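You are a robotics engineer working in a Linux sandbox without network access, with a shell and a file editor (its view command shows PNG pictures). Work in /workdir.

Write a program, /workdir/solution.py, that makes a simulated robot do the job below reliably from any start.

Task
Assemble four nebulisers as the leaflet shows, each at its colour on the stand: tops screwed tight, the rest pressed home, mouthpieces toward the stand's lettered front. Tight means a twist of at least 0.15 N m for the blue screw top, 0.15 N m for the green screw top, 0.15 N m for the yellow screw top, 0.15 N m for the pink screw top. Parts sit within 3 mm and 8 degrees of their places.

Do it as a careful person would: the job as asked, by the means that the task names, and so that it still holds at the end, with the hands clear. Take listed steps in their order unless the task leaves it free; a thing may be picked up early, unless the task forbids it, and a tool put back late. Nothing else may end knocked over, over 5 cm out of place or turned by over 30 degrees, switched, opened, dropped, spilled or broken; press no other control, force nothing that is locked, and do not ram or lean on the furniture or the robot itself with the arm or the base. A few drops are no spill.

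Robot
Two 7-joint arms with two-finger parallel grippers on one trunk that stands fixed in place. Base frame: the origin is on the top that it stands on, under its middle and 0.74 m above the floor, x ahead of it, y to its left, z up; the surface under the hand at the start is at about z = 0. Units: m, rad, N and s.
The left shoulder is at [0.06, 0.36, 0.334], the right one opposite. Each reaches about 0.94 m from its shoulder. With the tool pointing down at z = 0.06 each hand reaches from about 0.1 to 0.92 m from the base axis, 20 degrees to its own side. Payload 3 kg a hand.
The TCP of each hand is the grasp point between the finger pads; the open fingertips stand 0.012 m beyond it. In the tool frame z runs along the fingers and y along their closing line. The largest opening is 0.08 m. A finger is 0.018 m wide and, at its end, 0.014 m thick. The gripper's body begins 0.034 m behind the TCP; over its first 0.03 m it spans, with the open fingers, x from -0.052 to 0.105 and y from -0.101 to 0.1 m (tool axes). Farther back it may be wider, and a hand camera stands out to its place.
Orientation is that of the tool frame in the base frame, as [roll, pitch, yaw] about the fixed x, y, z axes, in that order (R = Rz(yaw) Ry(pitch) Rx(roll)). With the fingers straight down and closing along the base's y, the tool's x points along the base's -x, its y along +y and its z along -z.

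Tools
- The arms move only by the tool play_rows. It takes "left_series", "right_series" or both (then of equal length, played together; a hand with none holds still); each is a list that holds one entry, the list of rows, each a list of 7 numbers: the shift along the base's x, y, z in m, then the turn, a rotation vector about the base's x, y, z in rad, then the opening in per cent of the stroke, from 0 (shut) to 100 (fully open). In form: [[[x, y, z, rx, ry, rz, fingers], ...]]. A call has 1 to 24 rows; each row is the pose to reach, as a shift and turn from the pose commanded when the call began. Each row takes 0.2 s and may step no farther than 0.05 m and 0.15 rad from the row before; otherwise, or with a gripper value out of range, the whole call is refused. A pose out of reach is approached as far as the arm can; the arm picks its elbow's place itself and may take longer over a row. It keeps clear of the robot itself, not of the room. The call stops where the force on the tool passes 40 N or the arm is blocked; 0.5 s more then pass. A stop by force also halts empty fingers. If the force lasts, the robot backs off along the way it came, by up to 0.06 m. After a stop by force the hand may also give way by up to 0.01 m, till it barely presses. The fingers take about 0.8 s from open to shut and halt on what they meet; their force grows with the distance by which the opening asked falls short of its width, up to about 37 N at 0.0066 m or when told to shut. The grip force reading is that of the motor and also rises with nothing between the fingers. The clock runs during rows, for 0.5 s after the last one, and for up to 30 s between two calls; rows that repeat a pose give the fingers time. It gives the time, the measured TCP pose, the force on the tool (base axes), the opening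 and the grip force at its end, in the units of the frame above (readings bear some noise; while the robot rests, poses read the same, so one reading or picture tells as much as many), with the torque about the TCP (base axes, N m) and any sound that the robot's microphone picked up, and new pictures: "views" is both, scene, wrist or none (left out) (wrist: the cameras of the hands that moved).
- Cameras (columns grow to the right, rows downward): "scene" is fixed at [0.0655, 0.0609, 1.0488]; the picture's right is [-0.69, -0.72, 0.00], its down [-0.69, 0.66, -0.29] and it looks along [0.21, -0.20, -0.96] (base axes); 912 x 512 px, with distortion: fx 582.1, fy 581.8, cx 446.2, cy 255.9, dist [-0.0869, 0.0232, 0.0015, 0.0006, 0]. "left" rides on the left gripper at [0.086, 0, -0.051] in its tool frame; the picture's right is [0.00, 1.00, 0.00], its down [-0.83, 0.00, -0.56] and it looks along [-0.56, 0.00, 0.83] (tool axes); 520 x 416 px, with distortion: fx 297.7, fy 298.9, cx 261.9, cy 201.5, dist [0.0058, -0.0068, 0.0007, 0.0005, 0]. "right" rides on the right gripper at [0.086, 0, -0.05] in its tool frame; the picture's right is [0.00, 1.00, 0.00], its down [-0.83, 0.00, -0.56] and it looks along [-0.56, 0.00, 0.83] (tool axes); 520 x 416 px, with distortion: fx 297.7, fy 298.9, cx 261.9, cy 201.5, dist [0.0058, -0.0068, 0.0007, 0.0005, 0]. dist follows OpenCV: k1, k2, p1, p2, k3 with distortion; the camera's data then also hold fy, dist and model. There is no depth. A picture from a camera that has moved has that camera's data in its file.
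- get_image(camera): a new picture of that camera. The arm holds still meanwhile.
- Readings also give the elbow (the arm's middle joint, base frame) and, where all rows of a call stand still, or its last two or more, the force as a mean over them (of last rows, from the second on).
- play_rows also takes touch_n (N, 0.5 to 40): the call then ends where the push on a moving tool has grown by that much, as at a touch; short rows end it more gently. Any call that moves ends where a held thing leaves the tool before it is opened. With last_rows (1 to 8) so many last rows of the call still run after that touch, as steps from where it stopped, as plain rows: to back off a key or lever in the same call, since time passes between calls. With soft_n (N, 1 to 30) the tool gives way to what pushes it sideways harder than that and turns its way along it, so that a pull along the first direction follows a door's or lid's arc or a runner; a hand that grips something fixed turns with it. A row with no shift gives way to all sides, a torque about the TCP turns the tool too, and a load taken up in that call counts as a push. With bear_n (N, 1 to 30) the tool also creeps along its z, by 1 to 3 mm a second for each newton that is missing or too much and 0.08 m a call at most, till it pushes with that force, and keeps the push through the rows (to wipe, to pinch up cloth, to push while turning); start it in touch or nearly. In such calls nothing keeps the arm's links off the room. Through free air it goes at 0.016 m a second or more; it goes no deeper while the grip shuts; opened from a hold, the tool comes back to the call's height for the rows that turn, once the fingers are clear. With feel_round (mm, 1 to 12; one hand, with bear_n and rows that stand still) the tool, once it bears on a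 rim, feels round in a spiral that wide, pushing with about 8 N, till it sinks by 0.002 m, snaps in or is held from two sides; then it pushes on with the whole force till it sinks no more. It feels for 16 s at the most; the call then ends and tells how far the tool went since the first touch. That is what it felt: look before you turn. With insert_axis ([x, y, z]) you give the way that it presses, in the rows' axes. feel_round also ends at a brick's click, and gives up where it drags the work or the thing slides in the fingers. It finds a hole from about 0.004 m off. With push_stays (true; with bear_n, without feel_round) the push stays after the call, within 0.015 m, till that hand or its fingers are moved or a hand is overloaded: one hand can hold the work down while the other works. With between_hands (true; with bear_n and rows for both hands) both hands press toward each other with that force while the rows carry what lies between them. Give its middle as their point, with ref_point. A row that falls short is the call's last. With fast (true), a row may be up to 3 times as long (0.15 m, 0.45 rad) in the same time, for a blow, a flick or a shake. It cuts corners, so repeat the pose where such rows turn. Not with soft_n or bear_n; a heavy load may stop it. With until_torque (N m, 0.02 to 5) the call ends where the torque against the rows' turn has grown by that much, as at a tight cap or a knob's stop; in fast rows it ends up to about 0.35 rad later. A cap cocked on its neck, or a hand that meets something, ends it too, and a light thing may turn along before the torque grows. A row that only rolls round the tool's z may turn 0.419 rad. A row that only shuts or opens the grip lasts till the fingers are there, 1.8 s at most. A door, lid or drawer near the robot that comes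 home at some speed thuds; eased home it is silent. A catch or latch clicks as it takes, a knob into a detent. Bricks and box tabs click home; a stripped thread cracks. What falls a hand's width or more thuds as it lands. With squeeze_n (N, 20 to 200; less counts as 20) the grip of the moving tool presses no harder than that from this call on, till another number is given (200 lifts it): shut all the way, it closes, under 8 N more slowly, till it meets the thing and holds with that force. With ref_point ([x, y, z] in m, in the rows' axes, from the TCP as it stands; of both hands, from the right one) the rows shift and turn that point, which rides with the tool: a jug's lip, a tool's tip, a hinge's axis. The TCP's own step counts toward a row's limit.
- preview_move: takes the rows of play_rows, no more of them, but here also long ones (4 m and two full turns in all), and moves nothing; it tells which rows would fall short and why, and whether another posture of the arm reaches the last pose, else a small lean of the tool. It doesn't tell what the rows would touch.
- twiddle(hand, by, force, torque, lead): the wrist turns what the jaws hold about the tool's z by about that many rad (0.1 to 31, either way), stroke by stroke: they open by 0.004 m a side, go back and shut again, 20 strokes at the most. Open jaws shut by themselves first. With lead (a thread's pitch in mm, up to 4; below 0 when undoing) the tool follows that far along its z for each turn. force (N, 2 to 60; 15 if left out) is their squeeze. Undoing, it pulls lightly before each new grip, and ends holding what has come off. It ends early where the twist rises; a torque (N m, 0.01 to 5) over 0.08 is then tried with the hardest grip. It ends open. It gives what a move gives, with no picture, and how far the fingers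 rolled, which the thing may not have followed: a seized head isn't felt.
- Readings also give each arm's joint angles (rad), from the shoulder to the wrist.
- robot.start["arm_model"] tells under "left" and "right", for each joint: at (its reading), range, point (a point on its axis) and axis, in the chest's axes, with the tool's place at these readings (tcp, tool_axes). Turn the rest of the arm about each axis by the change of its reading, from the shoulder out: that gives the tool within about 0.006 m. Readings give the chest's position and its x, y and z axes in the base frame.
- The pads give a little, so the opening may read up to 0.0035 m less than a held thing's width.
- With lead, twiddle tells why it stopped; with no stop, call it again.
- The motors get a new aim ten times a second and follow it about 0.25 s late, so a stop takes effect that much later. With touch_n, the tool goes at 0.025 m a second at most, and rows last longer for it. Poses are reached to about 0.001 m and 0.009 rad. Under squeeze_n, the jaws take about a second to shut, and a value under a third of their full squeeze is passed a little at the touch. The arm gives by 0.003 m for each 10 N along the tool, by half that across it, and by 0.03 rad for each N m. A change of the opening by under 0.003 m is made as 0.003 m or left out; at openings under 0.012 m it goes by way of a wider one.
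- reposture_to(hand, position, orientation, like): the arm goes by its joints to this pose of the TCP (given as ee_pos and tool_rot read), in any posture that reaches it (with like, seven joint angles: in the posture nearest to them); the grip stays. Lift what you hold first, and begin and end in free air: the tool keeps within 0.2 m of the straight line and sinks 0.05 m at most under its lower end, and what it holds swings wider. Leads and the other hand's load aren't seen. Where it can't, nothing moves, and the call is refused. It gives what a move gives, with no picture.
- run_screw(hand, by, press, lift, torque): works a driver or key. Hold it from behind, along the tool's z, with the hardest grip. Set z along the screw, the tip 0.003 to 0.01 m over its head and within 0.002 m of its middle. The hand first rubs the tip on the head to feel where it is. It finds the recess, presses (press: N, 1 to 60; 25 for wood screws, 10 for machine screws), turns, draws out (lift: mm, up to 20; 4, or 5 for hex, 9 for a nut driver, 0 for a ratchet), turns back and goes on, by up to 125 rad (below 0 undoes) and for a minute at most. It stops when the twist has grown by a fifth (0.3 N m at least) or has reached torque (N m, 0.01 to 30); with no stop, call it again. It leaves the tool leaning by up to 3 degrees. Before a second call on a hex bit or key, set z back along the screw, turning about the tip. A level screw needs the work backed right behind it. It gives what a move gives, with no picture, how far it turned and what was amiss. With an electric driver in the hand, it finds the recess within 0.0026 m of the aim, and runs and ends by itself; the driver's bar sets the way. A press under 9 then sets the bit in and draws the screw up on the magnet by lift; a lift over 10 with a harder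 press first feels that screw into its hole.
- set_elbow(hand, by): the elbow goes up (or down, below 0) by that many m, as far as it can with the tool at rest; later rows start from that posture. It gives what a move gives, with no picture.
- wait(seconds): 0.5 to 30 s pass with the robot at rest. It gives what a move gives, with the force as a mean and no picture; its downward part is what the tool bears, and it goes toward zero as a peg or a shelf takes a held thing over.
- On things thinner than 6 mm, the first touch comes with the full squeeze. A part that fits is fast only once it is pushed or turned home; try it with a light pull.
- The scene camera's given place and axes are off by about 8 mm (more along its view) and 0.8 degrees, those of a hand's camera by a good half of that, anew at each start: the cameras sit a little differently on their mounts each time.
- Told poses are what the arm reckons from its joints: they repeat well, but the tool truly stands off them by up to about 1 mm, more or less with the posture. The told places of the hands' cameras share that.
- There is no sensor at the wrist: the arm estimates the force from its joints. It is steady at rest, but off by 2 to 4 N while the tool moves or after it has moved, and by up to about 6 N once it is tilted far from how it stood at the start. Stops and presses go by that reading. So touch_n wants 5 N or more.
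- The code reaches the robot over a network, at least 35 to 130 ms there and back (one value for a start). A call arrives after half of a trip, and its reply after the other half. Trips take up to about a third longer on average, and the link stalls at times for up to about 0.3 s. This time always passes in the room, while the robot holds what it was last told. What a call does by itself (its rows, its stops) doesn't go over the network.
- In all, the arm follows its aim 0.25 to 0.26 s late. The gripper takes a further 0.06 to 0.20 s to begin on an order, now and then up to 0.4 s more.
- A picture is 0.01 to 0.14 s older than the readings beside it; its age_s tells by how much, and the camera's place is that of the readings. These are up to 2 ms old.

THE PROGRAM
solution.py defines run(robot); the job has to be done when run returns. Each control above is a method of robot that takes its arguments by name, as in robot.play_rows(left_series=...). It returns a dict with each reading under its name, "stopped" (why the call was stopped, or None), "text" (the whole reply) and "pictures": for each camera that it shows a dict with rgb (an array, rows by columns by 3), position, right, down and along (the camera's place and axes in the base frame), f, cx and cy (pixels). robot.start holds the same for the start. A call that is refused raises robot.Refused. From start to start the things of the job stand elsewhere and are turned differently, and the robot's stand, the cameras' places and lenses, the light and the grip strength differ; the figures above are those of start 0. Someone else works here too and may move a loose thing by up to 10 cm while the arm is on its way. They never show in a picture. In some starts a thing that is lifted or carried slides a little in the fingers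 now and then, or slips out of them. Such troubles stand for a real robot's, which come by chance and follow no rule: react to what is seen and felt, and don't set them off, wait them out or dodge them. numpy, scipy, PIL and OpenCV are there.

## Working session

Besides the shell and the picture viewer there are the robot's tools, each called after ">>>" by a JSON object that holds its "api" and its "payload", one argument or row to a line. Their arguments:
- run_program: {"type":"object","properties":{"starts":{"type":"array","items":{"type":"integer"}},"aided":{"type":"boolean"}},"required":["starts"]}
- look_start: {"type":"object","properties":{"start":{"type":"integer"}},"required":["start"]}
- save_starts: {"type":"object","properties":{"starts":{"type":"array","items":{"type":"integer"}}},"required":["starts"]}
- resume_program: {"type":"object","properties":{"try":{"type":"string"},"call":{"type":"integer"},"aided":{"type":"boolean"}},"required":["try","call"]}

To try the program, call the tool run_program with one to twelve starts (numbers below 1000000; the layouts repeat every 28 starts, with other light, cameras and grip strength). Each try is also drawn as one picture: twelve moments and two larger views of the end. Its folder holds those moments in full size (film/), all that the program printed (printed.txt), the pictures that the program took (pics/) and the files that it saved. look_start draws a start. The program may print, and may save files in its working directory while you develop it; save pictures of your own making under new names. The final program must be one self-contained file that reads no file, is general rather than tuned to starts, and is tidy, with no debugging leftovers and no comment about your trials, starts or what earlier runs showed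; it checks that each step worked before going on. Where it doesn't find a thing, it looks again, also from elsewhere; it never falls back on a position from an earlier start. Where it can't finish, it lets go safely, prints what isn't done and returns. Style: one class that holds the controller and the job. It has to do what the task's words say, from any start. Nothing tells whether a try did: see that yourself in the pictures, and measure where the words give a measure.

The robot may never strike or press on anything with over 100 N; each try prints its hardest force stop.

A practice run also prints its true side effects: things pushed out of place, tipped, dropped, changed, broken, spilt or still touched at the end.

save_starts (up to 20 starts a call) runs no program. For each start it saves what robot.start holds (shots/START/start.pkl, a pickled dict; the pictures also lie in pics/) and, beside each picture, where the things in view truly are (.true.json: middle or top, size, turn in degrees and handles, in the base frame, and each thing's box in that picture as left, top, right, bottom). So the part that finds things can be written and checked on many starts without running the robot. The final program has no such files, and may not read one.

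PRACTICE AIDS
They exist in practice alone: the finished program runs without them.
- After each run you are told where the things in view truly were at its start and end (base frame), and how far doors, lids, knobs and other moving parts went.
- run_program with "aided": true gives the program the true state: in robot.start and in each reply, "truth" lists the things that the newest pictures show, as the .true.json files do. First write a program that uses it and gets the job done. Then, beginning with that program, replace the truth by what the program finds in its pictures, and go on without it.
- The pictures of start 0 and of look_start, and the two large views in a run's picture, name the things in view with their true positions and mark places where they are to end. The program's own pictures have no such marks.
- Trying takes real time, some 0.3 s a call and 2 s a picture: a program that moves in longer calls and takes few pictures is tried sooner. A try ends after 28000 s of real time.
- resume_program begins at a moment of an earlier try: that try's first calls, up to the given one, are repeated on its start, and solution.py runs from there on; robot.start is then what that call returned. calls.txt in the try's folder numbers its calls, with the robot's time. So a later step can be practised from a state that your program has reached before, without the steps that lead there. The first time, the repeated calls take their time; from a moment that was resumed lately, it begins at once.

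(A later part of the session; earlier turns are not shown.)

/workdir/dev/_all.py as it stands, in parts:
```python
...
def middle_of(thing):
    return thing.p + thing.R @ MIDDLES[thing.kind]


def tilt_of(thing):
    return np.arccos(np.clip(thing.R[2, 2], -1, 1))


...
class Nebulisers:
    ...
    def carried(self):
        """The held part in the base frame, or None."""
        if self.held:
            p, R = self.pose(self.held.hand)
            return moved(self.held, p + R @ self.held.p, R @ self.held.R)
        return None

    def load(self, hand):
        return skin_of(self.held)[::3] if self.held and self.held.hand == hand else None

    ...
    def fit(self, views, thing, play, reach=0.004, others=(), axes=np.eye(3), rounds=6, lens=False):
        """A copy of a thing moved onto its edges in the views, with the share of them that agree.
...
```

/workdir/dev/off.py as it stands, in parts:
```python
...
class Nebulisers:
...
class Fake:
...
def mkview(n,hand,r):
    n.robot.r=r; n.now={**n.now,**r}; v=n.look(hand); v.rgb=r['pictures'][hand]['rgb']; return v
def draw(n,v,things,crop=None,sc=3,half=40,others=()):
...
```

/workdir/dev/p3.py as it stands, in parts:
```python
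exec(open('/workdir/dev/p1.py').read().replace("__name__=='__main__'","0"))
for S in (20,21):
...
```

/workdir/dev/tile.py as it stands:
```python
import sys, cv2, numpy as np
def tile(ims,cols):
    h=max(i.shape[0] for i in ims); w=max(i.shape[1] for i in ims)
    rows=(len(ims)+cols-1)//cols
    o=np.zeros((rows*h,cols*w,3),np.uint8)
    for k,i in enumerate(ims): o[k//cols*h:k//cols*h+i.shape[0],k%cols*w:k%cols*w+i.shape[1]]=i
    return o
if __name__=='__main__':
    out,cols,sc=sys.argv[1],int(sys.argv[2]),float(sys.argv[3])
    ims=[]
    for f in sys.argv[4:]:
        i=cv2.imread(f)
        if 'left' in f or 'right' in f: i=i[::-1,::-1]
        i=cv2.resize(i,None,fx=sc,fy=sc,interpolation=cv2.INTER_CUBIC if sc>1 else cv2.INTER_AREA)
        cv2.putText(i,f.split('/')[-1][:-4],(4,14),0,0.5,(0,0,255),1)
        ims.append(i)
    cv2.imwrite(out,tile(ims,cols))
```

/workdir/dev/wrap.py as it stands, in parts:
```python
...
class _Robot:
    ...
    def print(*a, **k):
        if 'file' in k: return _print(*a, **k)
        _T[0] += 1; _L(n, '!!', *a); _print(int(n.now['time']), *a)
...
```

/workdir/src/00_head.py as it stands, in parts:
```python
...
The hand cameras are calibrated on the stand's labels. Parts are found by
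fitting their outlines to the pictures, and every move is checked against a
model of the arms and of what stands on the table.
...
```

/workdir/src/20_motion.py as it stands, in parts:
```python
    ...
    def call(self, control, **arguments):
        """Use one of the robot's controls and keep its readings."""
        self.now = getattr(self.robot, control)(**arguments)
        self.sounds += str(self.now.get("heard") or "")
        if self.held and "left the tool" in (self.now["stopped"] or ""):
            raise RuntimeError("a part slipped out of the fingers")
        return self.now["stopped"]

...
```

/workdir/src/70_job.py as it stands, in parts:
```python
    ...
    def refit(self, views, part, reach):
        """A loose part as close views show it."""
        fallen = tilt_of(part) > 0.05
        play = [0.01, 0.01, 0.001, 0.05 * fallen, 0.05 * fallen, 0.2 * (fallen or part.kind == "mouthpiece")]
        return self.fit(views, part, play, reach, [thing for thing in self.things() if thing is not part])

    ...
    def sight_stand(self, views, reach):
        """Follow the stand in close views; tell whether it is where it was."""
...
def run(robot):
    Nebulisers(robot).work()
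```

>>> {"api": "run_program", "payload": {
  "starts": [1,7,10],
  "aided": true
}}

```text
start 1: the program ran to its end; ended at 1386 s after 945 calls; force stops 1, the hardest at 46 N; side effects: none; picture: runs/027_start1/film.png
truly, at the start (base frame, m): nebuliser stand middle [0.277, 0.06, 0.017], turned -88.0 degrees; jet cone middle [0.193, -0.297, 0.019], turned -142.0 degrees; jet cone middle [0.28, 0.455, 0.023], turned -90.0 degrees; jet cone middle [0.355, -0.355, 0.023], turned -90.0 degrees; jet cone middle [0.355, 0.335, 0.023], turned -90.0 degrees; blue nebuliser cup middle [0.355, 0.395, 0.025], turned -90.0 degrees; blue screw top middle [0.43, 0.395, 0.024], turned -90.0 degrees; blue valve chamber middle [0.43, -0.175, 0.024], turned -90.0 degrees; blue mouthpiece middle [0.273, 0.335, 0.03], turned -90.0 degrees; green nebuliser cup middle [0.355, -0.235, 0.025], turned -90.0 degrees; green screw top middle [0.43, -0.295, 0.024], turned -90.0 degrees; green valve chamber middle [0.355, 0.275, 0.024], turned -90.0 degrees; green mouthpiece middle [0.268, -0.174, 0.017], turned 43.0 degrees; yellow nebuliser cup middle [0.43, 0.335, 0.025], turned -90.0 degrees; yellow screw top middle [0.28, 0.395, 0.024], turned -90.0 degrees; yellow valve chamber middle [0.355, -0.175, 0.024], turned -90.0 degrees
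truly, at the end (base frame, m): nebuliser stand middle [0.276, 0.06, 0.017], turned -87.0 degrees; jet cone middle [0.28, 0.022, 0.059], turned 160.0 degrees; jet cone middle [0.276, 0.098, 0.059], turned 52.0 degrees; jet cone middle [0.282, -0.053, 0.059], turned -43.0 degrees; jet cone middle [0.273, 0.174, 0.059], turned -126.0 degrees; blue nebuliser cup middle [0.273, 0.174, 0.043], turned -157.0 degrees; blue screw top middle [0.273, 0.174, 0.072], turned -96.0 degrees; blue valve chamber middle [0.43, -0.175, 0.024], turned -90.0 degrees; blue mouthpiece middle [0.273, 0.335, 0.03], turned -90.0 degrees; green nebuliser cup middle [0.276, 0.098, 0.043], turned 158.0 degrees; green screw top middle [0.276, 0.098, 0.072], turned -141.0 degrees; green valve chamber middle [0.355, 0.275, 0.024], turned -90.0 degrees; green mouthpiece middle [0.268, -0.174, 0.017], turned 43.0 degrees; yellow nebuliser cup middle [0.279, 0.022, 0.043], turned -177.0 degrees; yellow screw top middle [0.279, 0.022, 0.076], turned -144.0 degrees; yellow valve chamber middle [0.355, -0.175, 0.024], turned -90.0 degrees
139 blue cup: a part slipped out of the fingers
743 yellow top: a part is not where it was
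832 yellow top: the stand is not where it was
961 yellow top: the part is not to be seen
1104 yellow top: the part is not to be seen
1241 yellow top: the part is not to be seen

start 7: the program ran to its end; ended at 748 s after 531 calls; force stops 0; side effects: none; picture: runs/027_start7/film.png
truly, at the start (base frame, m): nebuliser stand middle [0.275, -0.05, 0.017], turned -90.0 degrees; jet cone middle [0.114, -0.463, 0.019], turned -170.0 degrees; jet cone middle [0.263, 0.37, 0.023], turned -88.0 degrees; jet cone middle [0.355, -0.455, 0.023], turned -90.0 degrees; jet cone middle [0.342, 0.252, 0.023], turned -88.0 degrees; blue nebuliser cup middle [0.34, 0.312, 0.025], turned -88.0 degrees; blue screw top middle [0.415, 0.315, 0.024], turned -88.0 degrees; blue valve chamber middle [0.43, -0.275, 0.024], turned -90.0 degrees; blue mouthpiece middle [0.259, 0.249, 0.03], turned -88.0 degrees; green nebuliser cup middle [0.355, -0.335, 0.025], turned -90.0 degrees; green screw top middle [0.43, -0.395, 0.024], turned -90.0 degrees; green valve chamber middle [0.344, 0.192, 0.024], turned -88.0 degrees; green mouthpiece middle [0.273, -0.275, 0.03], turned -90.0 degrees; yellow nebuliser cup middle [0.417, 0.255, 0.025], turned -88.0 degrees; yellow screw top middle [0.265, 0.31, 0.024], turned -88.0 degrees; yellow valve chamber middle [0.355, -0.275, 0.024], turned -90.0 degrees
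truly, at the end (base frame, m): nebuliser stand middle [0.275, -0.05, 0.017], turned -90.0 degrees; jet cone middle [0.114, -0.463, 0.019], turned -170.0 degrees; jet cone middle [0.276, -0.012, 0.059], turned 51.0 degrees; jet cone middle [0.276, -0.088, 0.059], turned -165.0 degrees; jet cone middle [0.276, 0.064, 0.059], turned -73.0 degrees; blue nebuliser cup middle [0.276, 0.064, 0.043], turned -89.0 degrees; blue screw top middle [0.415, 0.315, 0.024], turned -88.0 degrees; blue valve chamber middle [0.43, -0.275, 0.024], turned -90.0 degrees; blue mouthpiece middle [0.259, 0.249, 0.03], turned -88.0 degrees; green nebuliser cup middle [0.276, -0.012, 0.043], turned -30.0 degrees; green screw top middle [0.43, -0.395, 0.024], turned -90.0 degrees; green valve chamber middle [0.344, 0.192, 0.024], turned -88.0 degrees; green mouthpiece middle [0.273, -0.275, 0.03], turned -90.0 degrees; yellow nebuliser cup middle [0.277, -0.088, 0.043], turned -179.0 degrees; yellow screw top middle [0.265, 0.31, 0.024], turned -88.0 degrees; yellow valve chamber middle [0.355, -0.275, 0.024], turned -90.0 degrees
396 pink cone: the part is out of reach
485 pink cone: the part is out of reach
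541 pink cone: the part is out of reach
591 pink cone: the part is out of reach
644 pink cone: the part is out of reach
697 pink cone: the part is out of reach

start 10: the program ran to its end; ended at 1891 s after 1155 calls; force stops 0; side effects: none; picture: runs/027_start10/film.png
truly, at the start (base frame, m): nebuliser stand middle [0.282, 0.053, 0.017], turned -89.0 degrees; jet cone middle [0.178, -0.317, 0.019], turned -8.0 degrees; jet cone middle [0.262, 0.449, 0.023], turned -88.0 degrees; jet cone middle [0.355, -0.355, 0.023], turned -90.0 degrees; jet cone middle [0.341, 0.331, 0.023], turned -88.0 degrees; blue nebuliser cup middle [0.339, 0.391, 0.025], turned -88.0 degrees; blue screw top middle [0.414, 0.393, 0.024], turned -88.0 degrees; blue valve chamber middle [0.43, -0.175, 0.024], turned -90.0 degrees; blue mouthpiece middle [0.259, 0.328, 0.03], turned -88.0 degrees; green nebuliser cup middle [0.355, -0.235, 0.025], turned -90.0 degrees; green screw top middle [0.43, -0.295, 0.024], turned -90.0 degrees; green valve chamber middle [0.343, 0.271, 0.024], turned -88.0 degrees; green mouthpiece middle [0.265, -0.157, 0.017], turned -75.0 degrees; yellow nebuliser cup middle [0.416, 0.333, 0.025], turned -88.0 degrees; yellow screw top middle [0.264, 0.389, 0.024], turned -88.0 degrees; yellow valve chamber middle [0.355, -0.175, 0.024], turned -90.0 degrees
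truly, at the end (base frame, m): nebuliser stand middle [0.281, 0.053, 0.017], turned -89.0 degrees; blue nebuliser cup middle [0.281, 0.167, 0.043], turned 174.0 degrees; blue screw top middle [0.281, 0.167, 0.072], turned -138.0 degrees; blue valve chamber middle [0.281, 0.167, 0.097], turned -164.0 degrees; blue mouthpiece middle [0.273, 0.167, 0.13], turned -89.0 degrees; green nebuliser cup middle [0.282, 0.091, 0.043], turned 159.0 degrees; green screw top middle [0.282, 0.091, 0.072], turned -80.0 degrees; green valve chamber middle [0.282, 0.091, 0.097], turned -88.0 degrees; yellow nebuliser cup middle [0.283, 0.015, 0.043], turned 148.0 degrees; yellow screw top middle [0.283, 0.015, 0.072], turned 23.0 degrees; yellow valve chamber middle [0.283, 0.015, 0.097], turned -180.0 degrees; yellow infant mask middle [0.429, -0.356, 0.027], turned -90.0 degrees; pink nebuliser cup middle [0.284, -0.061, 0.043], turned -92.0 degrees; pink screw top middle [0.284, -0.061, 0.072], turned -35.0 degrees; pink valve chamber middle [0.284, -0.061, 0.097], turned -177.0 degrees; washed parts tray middle [0.34, 0.361, 0.007], turned -88.0 degrees
684 green top: a part is not where it was
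1464 green mouthpiece: a part did not stay as it was set down
1575 green mouthpiece: a part is not where it was
1641 green mouthpiece: a part is not where it was
1707 green mouthpiece: a part is not where it was
1842 green mouthpiece: the part is not to be seen
```

```bash
cd /workdir && sed -n '/== top blue/,/== top green/p' runs/027_start10/trace.txt | cut -c1-250; sed -n '/== valve pink/,$p' runs/027_start10/trace.txt | cut -c1-230 | grep -v "stock cpu" | head -70
```

```text
 369  534.0 == top blue
 369  534.0   way way left lean 0.00 cost 1.5+1.6 take [414.3 392.6  37. ] put [281.8 163.8  89.1] 
 376  547.3   refit blue top [413.8 394.4   2.1] tilt 0.0 yaw 90.0 sc 0.81/132 
 376  547.3   refit blue top [413.8 394.4   2.1] tilt 0.0 yaw 90.0 sc 0.81/132 
 378  548.8   refit blue top [414.1 395.    1.6] tilt 0.0 yaw 90.0 sc 0.73/152 
 378  548.8   refit blue top [414.  394.6   2. ] tilt 0.0 yaw 90.0 sc 0.74/284 
 378  548.8       truth blue screw top [414. 393.  24.] [0.004, 0.044] -88.0 0
 381  553.4   pick_up True blue top [-0.1 -0.1 34.3] tilt 179.9 yaw -165.3 sc 0.77/348 w 0.0218
 384  557.0   in_hand px 1.6 sc 0.59/137 mid [-0.1 -0.  14.1] -> [-0.2 -0.1 14.6] tilt 0.4 -> 0.7 truth (array([ 1.2, -0.3, 12.1]), 1)
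 384  557.0   sight_stand True None stand [282.8  54.6  20.9] tilt 0.0 yaw -89.1 sc 0.87/385
 386  558.3   in_hand px 1.9 sc 0.58/137 mid [-0.1 -0.  14.1] -> [-0.4  0.1 14.7] tilt 0.2 -> 0.1 truth (array([ 1.5,  0.4, 12.1]), 0)
 386  558.3   sight_stand True None stand [282.8  54.7  20.9] tilt 0.0 yaw -89.1 sc 0.83/713
 391  564.9    > play_rows l ['touch_n'] [280.9 167.5  88.4] F [-0.4, 1.6, 3.8] w 0.0218 q7 1.56 {'stopped': 'stopped in row 7 (left hand): the force on the tool changed by as much as was asked; the commanded pose now li', 'stopped in row 7 (left han
 391  564.9   insert True proud 3.2
 395  568.9   sight_stand True None stand [282.7  54.5  21. ] tilt 0.0 yaw -89.1 sc 0.78/390
 395  568.9   sighted blue top [280.8 167.4  53.8] tilt 0.4 yaw -89.1 sc 0.91/101 
 395  568.9       truth blue screw top [281. 167.  76.] [0.056, 0.096] -101.0 0
 395  568.9   sighted blue top [280.8 167.4  53.8] tilt 0.4 yaw -89.1 sc 0.91/101 
 395  568.9       truth blue screw top [281. 167.  76.] [0.056, 0.096] -101.0 0
 403  583.7   sight_stand True None stand [283.   54.4  21.4] tilt 0.0 yaw -88.8 sc 0.63/268
 403  583.7   sighted blue top [281.  166.4  54.2] tilt 1.2 yaw -88.8 sc 0.71/121 
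 403  583.7       truth blue screw top [281. 167.  76.] [0.056, 0.096] -101.0 0
 409  596.7    > twiddle r ['by', 'force'] [280.5 166.   64. ] F [0.7, -0.9, 0.2] w 0.0663 q7 0.22 {'fingers rolled': '0.995', 'strokes': '1'}
 411  606.2    > twiddle r ['by', 'force'] [280.4 166.5  63.5] F [1.3, -0.8, 1.0] w 0.0666 q7 0.24 {'fingers rolled': '0.995', 'strokes': '1'}
 416  618.9    > twiddle r ['by', 'force'] [280.7 166.5  62.3] F [-0.3, -0.4, 1.6] w 0.067 q7 0.27 {'fingers rolled': '0.995', 'strokes': '1'}
 418  628.4    > twiddle r ['by', 'force'] [280.4 166.2  61.4] F [0.1, 0.2, 0.8] w 0.0673 q7 0.27 {'fingers rolled': '0.995', 'strokes': '1'}
 421  638.9    > twiddle r ['by', 'force'] [280.7 165.9  61.9] F [1.1, -0.3, 1.3] w 0.0673 q7 0.27 {'fingers rolled': '0.995', 'strokes': '1'}
 423  648.4    > twiddle r ['by', 'force'] [280.5 166.7  61.3] F [0.2, -1.3, 1.1] w 0.0673 q7 0.28 {'fingers rolled': '0.995', 'strokes': '1'}
 425  659.7    > twiddle r ['by', 'force'] [280.3 166.3  61.3] F [-0.3, -1.2, 0.8] w 0.067 q7 0.28 {'fingers rolled': '0.995', 'strokes': '1'}
 428  676.3    > twiddle r ['by', 'force'] [280.9 166.9  61.5] F [0.7, -0.4, 0.2] w 0.066 q7 -0.54 {'stopped': 'the twist at the wrist rose to the torque asked for', 'fingers rolled': '0.035', 'strokes': '2'}
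 429  677.6   tighten True 
 430  677.6   sight_stand True None stand [282.8  54.5  21.7] tilt 0.0 yaw -89.0 sc 0.56/274
 430  677.6   sighted blue top [280.6 167.3  49.9] tilt 0.9 yaw -89.0 sc 0.80/111 
 430  677.6       truth blue screw top [281. 167.  72.] [0.052, 0.092] -138.0 0
 430  677.6 == top green
 724 1277.6 == valve pink
 724 1277.6   way way right lean 0.00 cost 1.6+1.0 take [268.3 268.2  29. ] put [285.1 -60.2 104.8] 
 729 1286.1   refit pink valve [268.5 268.4   3. ] tilt 0.0 yaw -90.0 sc 0.66/120 
 729 1286.1   refit pink valve [268.5 268.4   3. ] tilt 0.0 yaw -90.0 sc 0.66/120 
 731 1287.5   refit pink valve [268.1 269.3   2.4] tilt 0.0 yaw -90.0 sc 0.50/154 
 731 1287.5   refit pink valve [268.4 268.8   2.8] tilt 0.0 yaw -90.0 sc 0.56/274 
 736 1295.0   pick_up True pink valve [ 0.2  0.  25.8] tilt 179.9 yaw 30.0 sc 0.84/283 w 0.0330
 740 1300.3   in_hand px 2.6 sc 0.38/181 mid [0.2 0.  6.3] -> [0.8 0.  6.6] tilt 0.1 -> 0.9 truth
 740 1300.3   sight_stand True None stand [283.2  51.6  21.6] tilt 0.0 yaw -89.1 sc 0.75/643
 742 1301.9   in_hand px 1.8 sc 0.29/177 mid [0.2 0.  6.3] -> [ 0.3 -0.1  6.6] tilt 0.1 -> 0.7 truth
 742 1301.9   sight_stand True None stand [283.3  51.5  21.9] tilt 0.0 yaw -89.1 sc 0.79/1145
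 747 1308.6    > play_rows r ['touch_n'] [285.2 -60.3 103. ] F [-1.4, -0.3, 4.2] w 0.033 q7 0.39 {'stopped': 'stopped in row 5 (right hand): the force on the tool changed by as much as was asked; the commanded pose now l', 'stoppe
 747 1308.6   insert True proud -0.7
 748 1311.8    > play_rows r ['bear_n', 'soft_n'] [284.8 -60.6 101.8] F [0.0, -2.6, 27.2] w 0.033 q7 0.40 {'heard': 'snap'}
 748 1311.8   press True proud -1.9
 753 1318.4   sight_stand True None stand [283.1  51.7  22. ] tilt 0.0 yaw -89.2 sc 0.73/624
 753 1318.4   sighted pink valve [284.6 -60.8  75.3] tilt 1.9 yaw -89.2 sc 0.95/86 
 753 1318.4 == mouthpiece blue
 753 1318.4   way way right lean 0.00 cost 4.6+0.8 take [265.1 327.9  28. ] put [281.5 164.2 130. ] 
 755       REFUSED reposture_to right [0.265, 0.328, 0.098] [0.55, 1.2, 1.09, 1.41, -1.1, 1.19, -1.42] from [0.5, -0.47, 0.2, 2.54, 0.1, 1.06, 0.37] it found no way there; nothing moved
 756       REFUSED reposture_to right [0.265, 0.328, 0.098] [0.55, 1.2, 1.09, 1.41, -1.1, 1.19, -1.42] from [0.54, 0.36, 0.63, 1.97, -0.49, 1.13, -0.53] it found no way there; nothing moved
 757       REFUSED reposture_to right [0.265, 0.328, 0.098] [0.55, 1.2, 1.09, 1.41, -1.1, 1.19, -1.42] from [0.56, 0.77, 0.84, 1.69, -0.78, 1.16, -0.98] it found no way there; nothing moved
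 760 1329.6   refit blue mouthpiece [264.2 328.3   2.2] tilt 0.0 yaw -87.9 sc 0.64/156 
 760 1329.6   refit blue mouthpiece [264.2 328.3   2.2] tilt 0.0 yaw -87.9 sc 0.64/156 
 762 1330.9   refit blue mouthpiece [264.2 328.4   1.8] tilt 0.0 yaw -87.8 sc 0.59/167 
 762 1330.9   refit blue mouthpiece [263.3 328.1   1.3] tilt 0.0 yaw -88.0 sc 0.67/322 
 762 1330.9       truth blue mouthpiece [259. 328.  30.] [0.004, 0.055] -88.0 0
 769 1340.9   pick_up True blue mouthpiece [ 0.1  0.  25.3] tilt 180.0 yaw 90.0 sc 0.78/266 w 0.0265
 769       REFUSED reposture_to right [0.281, 0.164, 0.16] [0.18, 0.57, 1.02, 2.11, -0.67, 0.83, -1.54] from [0.54, 1.23, 1.11, 1.4, -1.13, 1.21, -1.39] it found no way there; nothing moved
 773 1345.0   in_hand px 3.7 sc 0.68/117 mid [-7.3  0.  -0.4] -> [-6.7  0.5 -0.3] tilt 0.1 -> 1.0 truth (array([-4.5,  0.1, -3.8]), 0)
 773 1345.0   sight_stand True None stand [282.2  54.2  20.9] tilt 0.0 yaw -89.3 sc 0.85/453
 775 1346.4   in_hand px 3.7 sc 0.65/117 mid [-7.3  0.  -0.4] -> [-6.9  0.6 -0.1] tilt 0.1 -> 0.8 truth (array([-4.6,  0.3, -3.7]), 0)
 775 1346.4   sight_stand True None stand [282.2  54.1  21. ] tilt 0.0 yaw -89.3 sc 0.83/887
 780 1352.5    > play_rows r ['touch_n'] [280.6 167.4 139. ] F [1.0, -0.2, 1.4] w 0.0265 q7 -1.51 {'stopped': 'stopped in row 4 (right hand): the force on the tool changed by as much as was asked; the commanded pose now l', 'stopp
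 781 1357.2    > play_rows r ['bear_n', 'feel_round'] [277.4 167.2 131.9] F [1.0, -0.9, 2.3] w 0.0265 q7 -1.49 {'stopped': 'stopped in row 6 (right hand): it sank and bears again, or is held from two sides; the commanded pose is n
 781 1357.2   insert False proud 3.6
 786 1361.8   in_hand px 4.5 sc 0.65/118 mid [-7.3  0.  -0.4] -> [-6.8  0.5  0.2] tilt 0.2 -> 0.7 truth (array([-4.2, -0.2, -3.7]), 0)
 786 1361.8   sight_stand True None stand [282.1  54.3  20.8] tilt 0.0 yaw -89.4 sc 0.88/451
 788 1363.2   in_hand px 3.6 sc 0.59/117 mid [-7.3  0.  -0.4] -> [-6.9  0.6 -0.1] tilt 0.4 -> 0.8 truth (array([-4.1, -0.2, -3.2]), 1)
 788 1363.2   sight_stand True None stand [282.2  54.2  21. ] tilt 0.0 yaw -89.3 sc 0.84/887
 793 1369.0    > play_rows r ['touch_n'] [280.1 167.9 138.9] F [-0.2, 0.1, 1.5] w 0.0265 q7 -1.68 {'stopped': 'stopped in row 3 (right hand): the force on the tool changed by as much as was asked; the commanded pose now l', 'stopp
 794 1373.5    > play_rows r ['bear_n', 'feel_round'] [277.5 167.1 131.5] F [0.1, 1.1, 2.7] w 0.0265 q7 -1.67 {'stopped': 'stopped in row 6 (right hand): it sank and bears again, or is held from two sides; the commanded pose is no
 794 1373.5   insert True proud 3.2
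 795 1376.8    > play_rows r ['bear_n', 'soft_n'] [277.7 167.1 125.9] F [-1.0, -2.7, 30.7] w 0.0265 q7 -1.65 {'heard': 'snap'}
 795 1376.8   press True proud -2.4
 800 1382.4   sight_stand True None stand [282.   54.2  21.2] tilt 0.0 yaw -89.2 sc 0.84/449
 800 1382.4   sighted blue mouthpiece [279.3 166.5 102.1] tilt 0.5 yaw -90.2 sc 0.82/113 
 800 1382.4       truth blue mouthpiece [273. 167. 130.] [0.104, 0.155] -89.0 0
 800 1382.4 == mouthpiece green
 800 1382.4   way None 
 800 1382.4   way way left lean 0.25 cost 5.7+0.8 take [ 282.  -157.3   26.5] put [399.5 341.4  23.5] 
 808 1397.7   refit green mouthpiece [ 292.5 -162.6   15.6] tilt 91.1 yaw 120.4 sc 0.85/138 
 808 1397.7   refit green mouthpiece [ 292.5 -162.6   15.6] tilt 91.1 yaw 120.4 sc 0.85/138 
 810 1399.1   refit green mouthpiece [ 292.9 -162.5   14.7] tilt 91.0 yaw 132.7 sc 0.78/174 
 810 1399.1   refit green mouthpiece [ 293.3 -162.9   14.3] tilt 91.5 yaw 105.8 sc 0.84/311 
 810 1399.1       truth green mouthpiece [ 265. -157.   17.] [0.004, 0.031] -75.0 89
 814 1404.8   pick_up True green mouthpiece [-12.6  -0.    9.6] tilt 75.2 yaw 5.8 sc 0.89/286 w 0.0248
 818 1409.3   in_hand px 4.1 sc 0.54/155 mid [12.3 -7.4 16. ] -> [12.1 -7.7 15.8] tilt 90.4 -> 89.9 truth (array([15.4, -7.9, 12.6]), 91)
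 820 1412.4    > play_rows l ['touch_n'] [400.  341.7  26.2] F [1.0, -0.9, 1.6] w 0.0245 q7 0.27 {'stopped': 'stopped in row 4 (left hand): the force on the tool changed by as much as was asked; the commanded pose now li', 'stoppe
 824 1416.4   refit green mouthpiece [408.3 344.9  14.4] tilt 90.2 yaw 125.9 sc 0.93/146 
 824 1416.4 == mouthpiece green
 824 1416.4   way way left lean 0.93 cost 3.6+6.8 take [395.5 337.1  25.2] put [330.5 529.9  18.4] cpu 14
 829 1438.2   refit green mouthpiece [407.  344.3  14.9] tilt 87.2 yaw 23.4 sc 0.79/150 
 829 1438.2   refit green mouthpiece [407.  344.3  14.9] tilt 87.2 yaw 23.4 sc 0.79/150 
 831 1440.4   refit green mouthpiece [407.9 344.4  14.3] tilt 88.8 yaw -19.0 sc 0.93/134 
 831 1440.4   refit green mouthpiece [407.7 344.4  13.9] tilt 89.2 yaw -36.3 sc 0.88/283 
 831 1440.4       truth green mouthpiece [389. 324.  17.] [0.004, 0.031] -16.0 89
 838 1449.2   pick_up True green mouthpiece [ 0.7  0.1 18.5] tilt 143.0 yaw -3.7 sc 0.93/146 w 0.0245
 838       REFUSED reposture_to left [0.348, 0.541, 0.128] [1.01, 0.69, -1.46, 2.54, -2.51, -0.38, -2.5] from [1.87, 0.57, -1.42, 2.84, -2.13, 0.32, 0.07] it found no way there; nothing moved
 843 1456.9   in_hand px 3.9 sc 0.26/76 mid [-14.5   7.4  -2.3] -> [-14.7   7.8  -1.6] tilt 8.5 -> 9.0 truth (array([-12.8,   7.5,  -4.8]), 9)
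```

View /workdir/runs/027_start10/film.png

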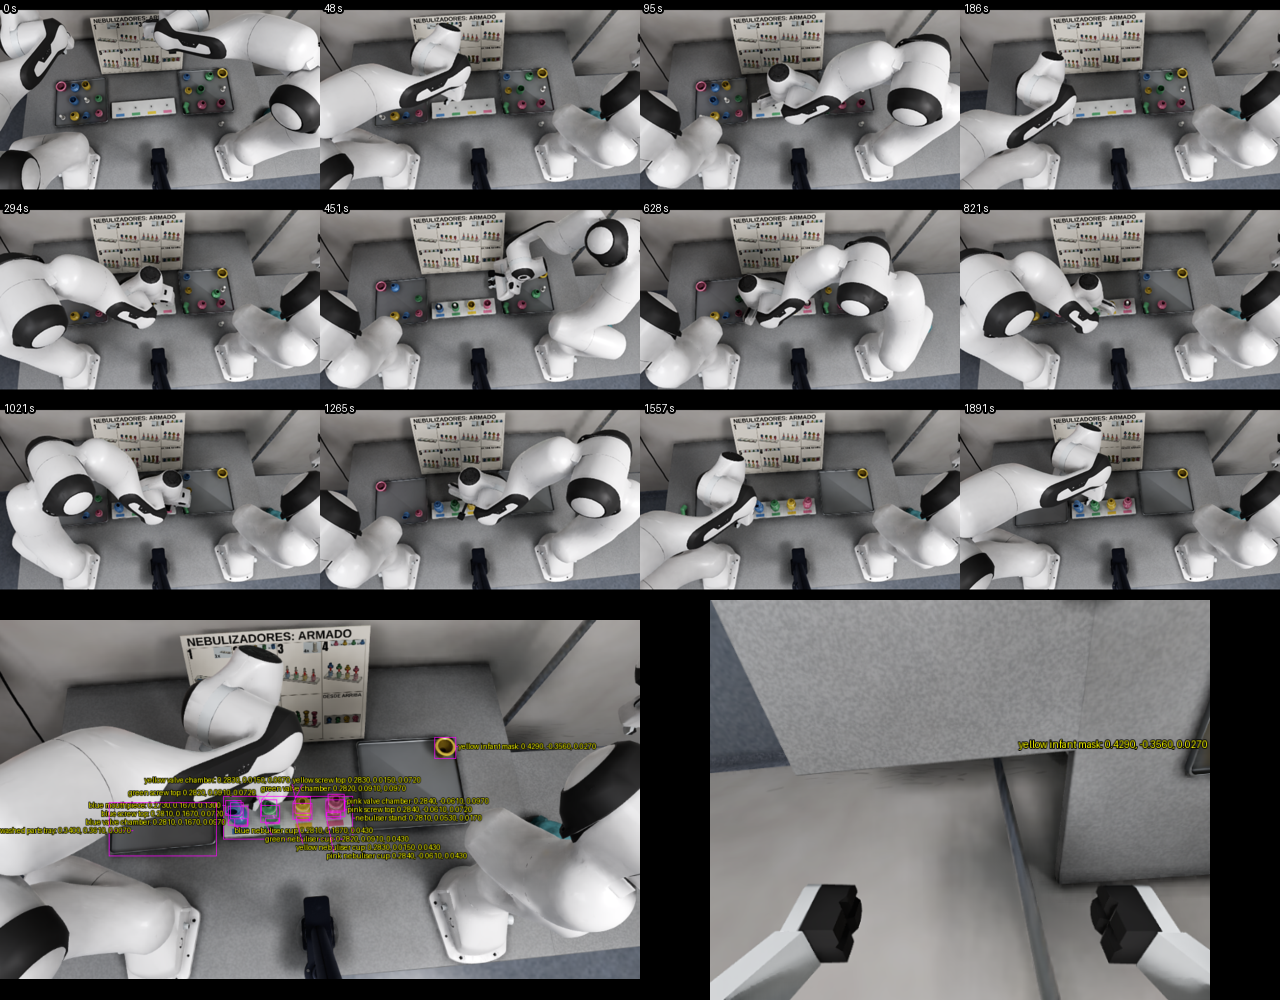

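```bash
cd /workdir && sed -n '/^ 843 /,$p' runs/027_start10/trace.txt | cut -c1-200 | head -24; cat > dev/see.py <<'E'
"""see.py run out.png cols scale call..."""
import sys,pickle,cv2,numpy as np
pics,lens=pickle.load(open(f'/workdir/runs/{sys.argv[1]}/log.pkl','rb'))
cols,sc=int(sys.argv[3]),float(sys.argv[4])
ims=[]
for a in sys.argv[5:]:
    lo,hi=(map(int,a.split('-')) if '-' in a else (int(a),)*2)
    for c,tag,h,r in pics:
        if lo<=c<=hi:
            im=cv2.resize(np.ascontiguousarray(r['pictures'][h]['rgb'][::-1,::-1,::-1]),None,fx=sc,fy=sc,interpolation=cv2.INTER_AREA)
            cv2.putText(im,f'{c} {h[0]} {tag}',(4,14),0,0.45,(0,0,255),1); ims.append(im)
while len(ims)%cols: ims.append(ims[0]*0)
cv2.imwrite('/workdir/dev/'+sys.argv[2],np.vstack([np.hstack(ims[i:i+cols]) for i in range(0,len(ims),cols)]))
E
python dev/see.py 027_start10 a.png 3 0.8 808-850
```

```text
 843 1456.9   in_hand px 3.9 sc 0.26/76 mid [-14.5   7.4  -2.3] -> [-14.7   7.8  -1.6] tilt 8.5 -> 9.0 truth (array([-12.8,   7.5,  -4.8]), 9)
 849 1464.1   refit green mouthpiece [313.5 559.6   0.3] tilt 0.0 yaw -85.6 sc 0.07/161 
 849 1464.1 !! green mouthpiece: a part did not stay as it was set down
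 919 1556.8 stock cpu 12 None stand [282.2  53.2  20.8] tilt 0.0 yaw -89.1 sc 0.75/2779 missing [] {'left': array([ 0.8, -3.6, -3. ,  0.1, -0.4,  0.2,  0. , -0.2, -0.3, -0.1]), 'right': array([-4.6,  
 919 1556.8 == mouthpiece green
 919 1556.8   way way left lean -0.40 cost 2.0+3.0 take [312.9 545.   30.3] put [389.8 309.5  19.5] cpu 5
 924 1575.4   refit green mouthpiece [321.4 541.7  15.2] tilt 75.7 yaw 66.5 sc 0.28/132 
 924 1575.4 !! green mouthpiece: a part is not where it was
 960 1619.6 stock cpu 5 None stand [282.2  53.   21.3] tilt 0.0 yaw -89.1 sc 0.73/1630 missing [] {'left': array([ 0.8, -3.6, -3. ,  0.1, -0.4,  0.2,  0. , -0.2, -0.3, -0.1]), 'right': array([-4.6,  1
 960 1619.6 == mouthpiece green
 960 1619.6   way way left lean -0.50 cost 2.1+3.3 take [312.5 544.3  29.9] put [384.3 308.8  19.1] cpu 8
 966 1641.3   refit green mouthpiece [325.2 540.7  12.9] tilt 76.7 yaw 36.0 sc 0.38/153 
 966 1641.3 !! green mouthpiece: a part is not where it was
1002 1684.5 stock cpu 5 None stand [282.2  53.2  20.9] tilt 0.0 yaw -89.1 sc 0.72/1640 missing [] {'left': array([ 0.8, -3.6, -3. ,  0.1, -0.4,  0.2,  0. , -0.2, -0.3, -0.1]), 'right': array([-4.6,  1
1002 1684.5 == mouthpiece green
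1002 1684.5   way way left lean -0.50 cost 2.0+3.9 take [313.1 544.1  29.1] put [389.4 310.7  18.4] cpu 9
1008 1707.4   refit green mouthpiece [326.  540.4  12.4] tilt 80.9 yaw 42.6 sc 0.34/156 
1008 1707.4 !! green mouthpiece: a part is not where it was
1112 1842.0 stock cpu 23 None stand [282.4  53.   20.5] tilt 0.0 yaw -89.1 sc 0.67/5023 missing [('mouthpiece', 'green')] {'left': array([ 0.8, -3.6, -3. ,  0.1, -0.4,  0.2,  0. , -0.2, -0.3, -0.1]), 
1112 1842.0 == mouthpiece green
1112 1842.0 !! green mouthpiece: the part is not to be seen
1147 1890.9 stock cpu 5 None stand [282.3  53.   21. ] tilt 0.0 yaw -89.1 sc 0.77/1739 missing [] {'left': array([ 0.8, -3.6, -3. ,  0.1, -0.4,  0.2,  0. , -0.2, -0.3, -0.1]), 'right': array([-4.6,  1
```

View /workdir/dev/a.png

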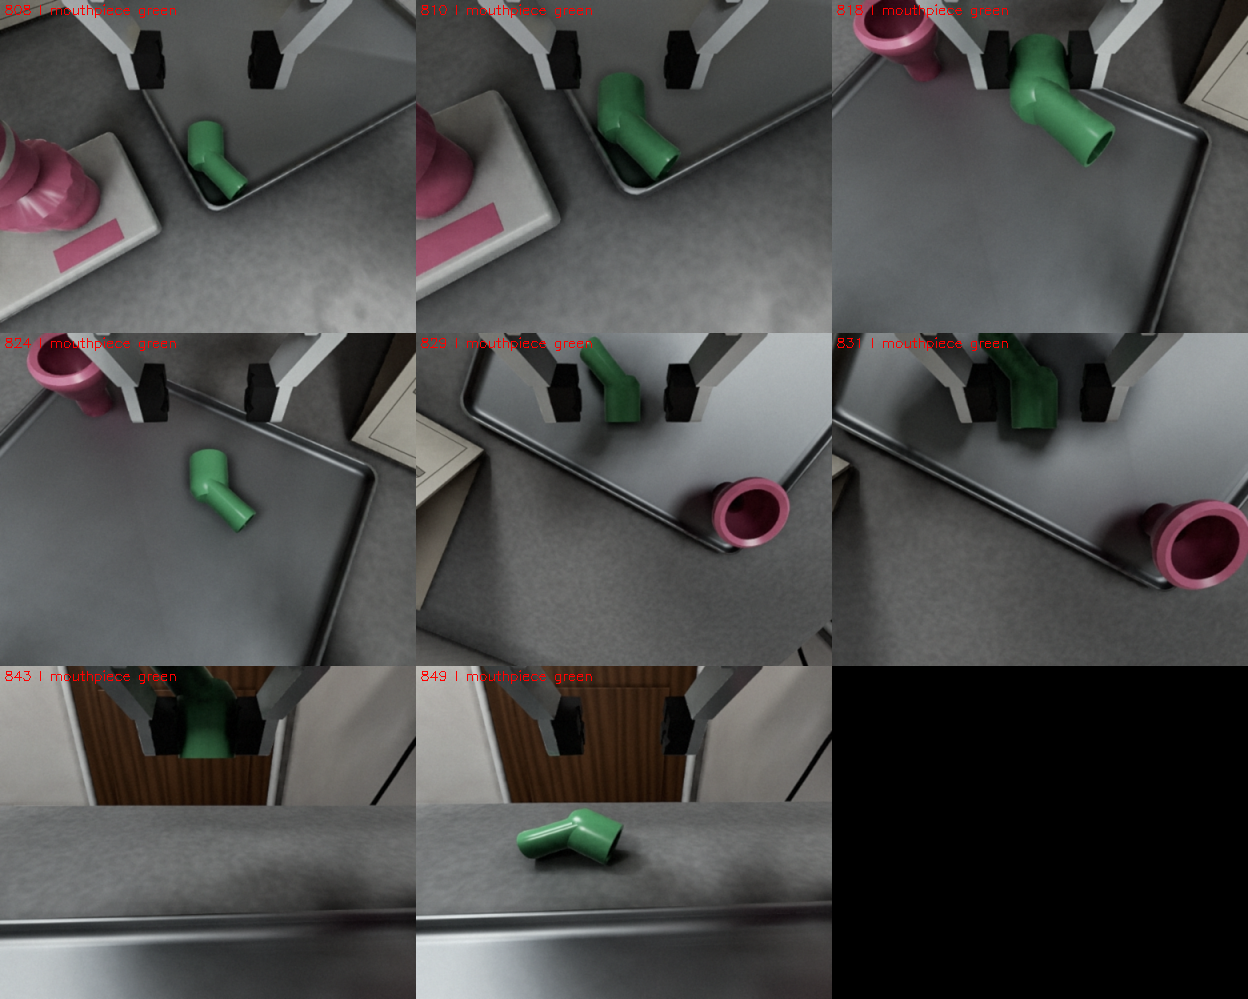

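```bash
cd /workdir && cat >> dev/off.py <<'E'
import zlib
def load(run,call=None):
    """controller state at the last fit_part start before call, and the run's pictures"""
    pics,lens=pickle.load(open(f'/workdir/runs/{run}/log.pkl','rb')); S=pickle.load(open(f'/workdir/runs/{run}/states.pkl','rb'))
    n=Nebulisers(Fake(int(run.split('start')[1])%28)); n.lens=lens
    if call is not None:
        c=max(k for k in S if k<=call); vars(n).update(pickle.loads(zlib.decompress(S[c][0]))); n.now={**n.now,**S[c][1]}
    return n,{c:(h,r) for c,tag,h,r in pics}
def view(n,P,c): return mkview(n,*P[c])
def show(ims,out,cols=3):
    ims=list(ims)
    while len(ims)%cols: ims.append(ims[0]*0)
    cv2.imwrite('/workdir/dev/'+out,np.vstack([np.hstack(ims[i:i+cols]) for i in range(0,len(ims),cols)]))
def D(x): return '%s %s %s tilt %.1f yaw %.1f sc %.2f/%d' % (x.colour, x.kind, x.p * 1000, np.degrees(tilt_of(x)), np.degrees(np.arctan2(x.R[1, 0], x.R[0, 0])), getattr(x, 'score', 0), getattr(x, 'seen', 0))
E
cat > /tmp/a.py <<'E'
exec(open('/workdir/dev/off.py').read())
n,P=load('027_start10',760)
part=[p for p in n.parts if p.kind=='mouthpiece' and p.colour=='blue'][0]; print(D(part))
V=[view(n,P,c) for c in (760,762)]
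f=n.refit(V,n.refit(V[:1],part,0.01),0.003); print(D(f))
ims=[draw(n,v,[f],middle_of(f),sc=3,half=65) for v in V]
H={c:h for c,h,t in pickle.load(open('runs/027_start10/held.pkl','rb'))}
v=view(n,P,775); n.held=H[775]; ims.append(draw(n,v,[n.carried()],middle_of(n.carried()),sc=3,half=65)); n.held=None
n,P=load('027_start10',919)
part=[p for p in n.parts if p.kind=='mouthpiece'][0]; print(D(part))
for c in (849,924,966):
    v=view(n,P,c); ims.append(draw(n,v,[part],middle_of(part),sc=3,half=65))
show(ims,'a.png')
E
python /tmp/a.py
```

```text
blue mouthpiece [265.07 327.88   3.  ] tilt 0.0 yaw -87.2 sc 0.78/266
blue mouthpiece [264.84 327.69   2.46] tilt 0.0 yaw -91.9 sc 0.89/60
green mouthpiece [326.69 540.32  15.6 ] tilt 75.8 yaw 65.8 sc 0.57/365
```

View /workdir/dev/a.png

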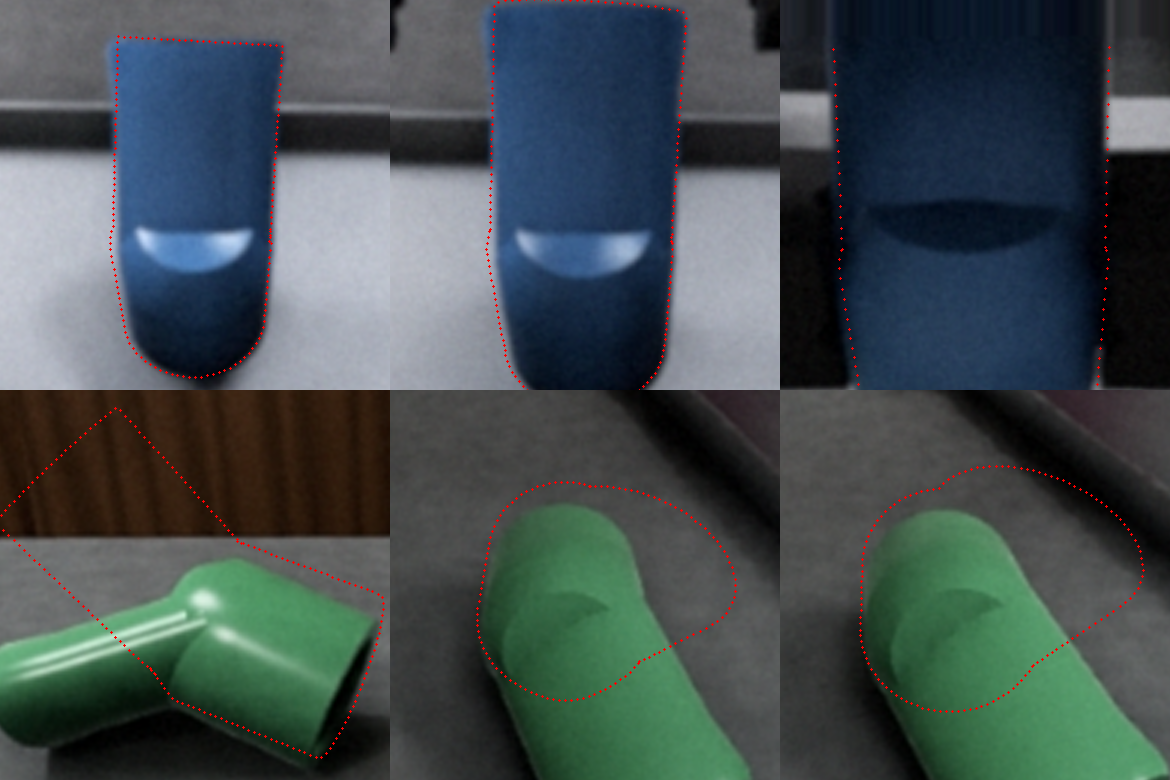

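```bash
cd /workdir && grep -n "passe\|force on the tool pass\|40 N" runs/027_start1/trace.txt | cut -c1-330; sed -n '1,/== cup green/p' runs/027_start1/trace.txt | cut -c1-200 | grep -v REFUSED; grep -B14 "stand is not where" runs/027_start1/trace.txt | cut -c1-200; grep -h "in_hand" runs/027_start1/trace.txt | cut -c14-150 | awk 'NR%2==1'
```

```text
166: 380  510.6    > play_rows l ['touch_n'] [273.  173.6  88.2] F [-3.3, -1.7, 1.8] w 0.0209 q7 -1.36 {'stopped': 'stopped in row 7 (left hand): the force on the tool passed its limit at 46 N (the readings are from after the ', 'stops so far': '1, the hardest at 46 N', 'stopped in row 7 (left hand)': 'the force on the tool pass
  81  109.6 stock cpu 14 None stand [279.6  59.6  22.1] tilt 0.0 yaw -87.7 sc 0.94/815 missing [] {'left': array([ 1. ,  0.1,  6.3, -0.6,  0. ,  0.1,  0.1, -0.2, -0.9, -0.2]), 'right': array([ 4.1, -4
  81  109.6 == cup blue
  81  109.6   way way left lean 0.00 cost 2.1+1.3 take [355.7 393.1  33. ] put [275.1 172.   53.1] 
  88  133.8   refit blue cup [355.5 394.9   2.9] tilt 0.0 yaw -90.0 sc 0.96/120 
  88  133.8   refit blue cup [355.5 394.9   2.9] tilt 0.0 yaw -90.0 sc 0.96/120 
  90  135.1   refit blue cup [354.9 395.    2.7] tilt 0.0 yaw -90.0 sc 0.89/107 
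  90  135.1   refit blue cup [355.8 394.5   2.1] tilt 0.0 yaw -90.0 sc 0.91/227 
  90  135.1       truth blue nebuliser cup [355. 395.  25.] [0.004, 0.045] -90.0 0
  93  139.3    > play_rows l [] [355.4 394.8 102.6] F [0.0, -0.9, -1.7] w 0.0 q7 -1.54 {'stopped': 'stopped in row 4 (left hand): the held thing left the tool; the commanded pose is now the measured o
  93  139.3 !! blue cup: a part slipped out of the fingers
 130  181.9 stock cpu 14 None stand [279.3  59.5  21.6] tilt 0.0 yaw -87.7 sc 0.88/670 missing [] {'left': array([ 1. ,  0.1,  6.3, -0.6,  0. ,  0.1,  0.1, -0.2, -0.9, -0.2]), 'right': array([ 4.1, -4
 130  181.9 == cup blue
 130  181.9   way way left lean 0.00 cost 2.1+1.3 take [355.9 394.2  33. ] put [274.8 171.9  52.6] 
 136  204.4   refit blue cup [355.7 396.6   2.5] tilt 0.0 yaw 90.0 sc 0.95/120 
 136  204.4   refit blue cup [355.7 396.6   2.5] tilt 0.0 yaw 90.0 sc 0.95/120 
 138  205.7   refit blue cup [355.6 396.8   2. ] tilt 0.0 yaw 90.0 sc 0.87/120 
 138  205.7   refit blue cup [355.9 397.1   1.7] tilt 0.0 yaw 90.0 sc 0.92/240 
 138  205.7       truth blue nebuliser cup [355. 396.  25.] [0.004, 0.045] -90.0 0
 145  214.9   pick_up True blue cup [-0.3 -0.  30.1] tilt 179.9 yaw 150.0 sc 0.89/252 w 0.0359
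 149  219.0   in_hand px 2.2 sc 0.90/110 mid [-0.3 -0.  10. ] -> [ 0.2 -0.2  9.7] tilt 0.3 -> 0.9 truth (array([0.9, 0.1, 7.4]), 0)
 149  219.0   sight_stand True None stand [279.   61.7  21.5] tilt 0.0 yaw -87.8 sc 0.98/240
 151  220.1   in_hand px 2.1 sc 0.77/110 mid [-0.3 -0.  10. ] -> [ 0.4 -0.1  9.7] tilt 0.4 -> 0.9 truth (array([ 1. , -0.2,  6.6]), 0)
 151  220.1   sight_stand True None stand [279.   61.7  21.4] tilt 0.0 yaw -87.8 sc 0.99/461
 156  225.8    > play_rows l ['touch_n'] [275.1 174.4  50.9] F [-0.3, -2.3, 0.5] w 0.0359 q7 0.01 {'stopped': 'stopped in row 4 (left hand): the force on the tool changed by as much as was asked; the 
 156  225.8   insert True proud -0.6
 157  228.9    > play_rows l ['bear_n', 'soft_n'] [274.9 174.6  49.5] F [-2.7, -0.3, 32.4] w 0.0359 q7 0.01 {'heard': 'snap'}
 157  228.9   press True proud -2.0
 161  233.5   sight_stand True None stand [278.8  61.7  21.8] tilt 0.0 yaw -87.6 sc 0.98/240
 161  233.5   sighted blue cup [274.2 174.2  20.7] tilt 0.2 yaw -87.6 sc 0.95/120 
 161  233.5       truth blue nebuliser cup [273. 174.  43.] [0.022, 0.063] -132.0 0
 161  233.5 == cup green
 514  808.2       truth yellow screw top [347. 373.  24.] [0.004, 0.044] -85.0 0
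 520  815.5   pick_up True yellow top [-0.5  0.1 35.2] tilt 179.8 yaw -105.2 sc 0.86/276 w 0.0211
 523  818.4   in_hand px 0.7 sc 0.51/135 mid [-0.5  0.1 15. ] -> [-0.5 -0.  14.9] tilt 0.2 -> 0.2 truth (array([ 0.6, -0.1, 12. ]), 0)
 523  818.4   sight_stand True None stand [278.4  58.9  21.3] tilt 0.0 yaw -87.6 sc 0.80/368
 525  819.5   in_hand px 1.5 sc 0.53/119 mid [-0.5  0.1 15. ] -> [ 0.   0.2 14.8] tilt 0.2 -> 0.7 truth (array([ 1.5, -0.1, 12.8]), 0)
 525  819.5   sight_stand True None stand [278.5  58.8  21. ] tilt 0.0 yaw -87.6 sc 0.73/705
 527  822.9    > play_rows l ['touch_n'] [280.   20.6  89.4] F [-2.0, -1.8, 2.1] w 0.0209 q7 -1.00 {'stopped': 'stopped in row 7 (left hand): the force on the tool changed by as much as was asked; the
 527  822.9   insert True proud 3.2
 531  826.5   sight_stand True None stand [278.3  59.7  22.2] tilt 0.0 yaw -87.7 sc 0.64/495
 531  826.5   sighted yellow top [279.6  22.1  54.2] tilt 0.6 yaw -87.7 sc 0.90/108 
 531  826.5       truth yellow screw top [279.  22.  76.] [0.056, 0.096] -144.0 0
 531  826.5   sighted yellow top [279.6  22.1  54.2] tilt 0.6 yaw -87.7 sc 0.90/108 
 531  826.5       truth yellow screw top [279.  22.  76.] [0.056, 0.096] -144.0 0
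 535  832.4   sight_stand False None stand [278.3  59.7  22.2] tilt 0.0 yaw -87.7 sc 0.64/495
 535  832.4 !! yellow top: the stand is not where it was
 in_hand px 2.2 sc 0.90/110 mid [-0.3 -0.  10. ] -> [ 0.2 -0.2  9.7] tilt 0.3 -> 0.9 truth (array([0.9, 0.1, 7.4]), 0)
 in_hand px 2.6 sc 0.80/81 mid [ 0.2  0.  10.6] -> [ 0.5 -0.3 10.2] tilt 0.6 -> 0.5 truth (array([1. , 0.5, 7.7]), 1)
 in_hand px 4.6 sc 0.74/104 mid [ 0.  -0.   9.5] -> [ 0.8 -0.   9.7] tilt 0.5 -> 1.0 truth (array([2.1, 0.3, 7.3]), 1)
 in_hand px 2.6 sc 0.80/117 mid [-0.2 -0.  10. ] -> [ 0.  -0.2 10.2] tilt 0.1 -> 0.7 truth
 in_hand px 1.6 sc 0.75/131 mid [-0.3  0.1 19.2] -> [ 0.3 -0.2 18.9] tilt 0.3 -> 0.6 truth (array([ 0.9, -0.1, 16. ]), 0)
 in_hand px 3.0 sc 0.67/128 mid [ 3.5  0.1 19. ] -> [ 4.3  0.6 18. ] tilt 0.6 -> 0.2 truth (array([ 5.6,  0.1, 15.3]), 1)
 in_hand px 10.4 sc 0.63/120 mid [ 8.7  0.  17. ] -> [ 9.1 -0.1 19.8] tilt 0.2 -> 0.3 truth (array([10.3, -0.6, 17.1]), 1)
 in_hand px 2.8 sc 0.84/111 mid [-0.4  0.  18.8] -> [-0.4  0.1 19.5] tilt 0.2 -> 1.0 truth (array([ 0.8,  0.2, 17.2]), 0)
 in_hand px 1.2 sc 0.57/117 mid [-0.2 -0.1 14.2] -> [-0.5  0.1 14.2] tilt 0.2 -> 0.3 truth (array([ 0.4,  0.5, 12. ]), 0)
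 in_hand px 2.4 sc 0.47/113 mid [-0.   0.  14.4] -> [ 0.1  0.  14. ] tilt 0.5 -> 0.8 truth (array([ 0.4,  0.4, 12.1]), 0)
 in_hand px 0.7 sc 0.51/135 mid [-0.5  0.1 15. ] -> [-0.5 -0.  14.9] tilt 0.2 -> 0.2 truth (array([ 0.6, -0.1, 12. ]), 0)
```

```bash
cd /workdir && cat > /tmp/a.py <<'E'
exec(open('/workdir/dev/off.py').read())
ims=[]
H={c:h for c,h,t in pickle.load(open('runs/027_start10/held.pkl','rb'))}
def full(n,v,things,others=()): return draw(n,v,things,None,sc=1,others=others)
for c in (386,742,775):
    n,P=load('027_start10',c); v=view(n,P,c); n.held=H[c]; n.parts=[p for p in n.parts if (p.kind,p.colour)!=(n.held.kind,n.held.colour)]
    n.sight_stand([v],0.004)
    im=draw(n,v,[n.carried(),n.stand],None,sc=2,others=[n.carried()]); ims.append(im[0:520,200:840])
n,P=load('027_start10',731); part=[p for p in n.parts if p.kind=='valve'][0]
V=[view(n,P,c) for c in (729,731)]; f=n.fit(V,part,[0.01,0.01,0.001,0,0,0],0.005); ims.append(draw(n,V[1],[f],None,sc=2)[0:520,200:840])
show(ims,'a.png',2)
E
python /tmp/a.py
```

```text
(no output)
```

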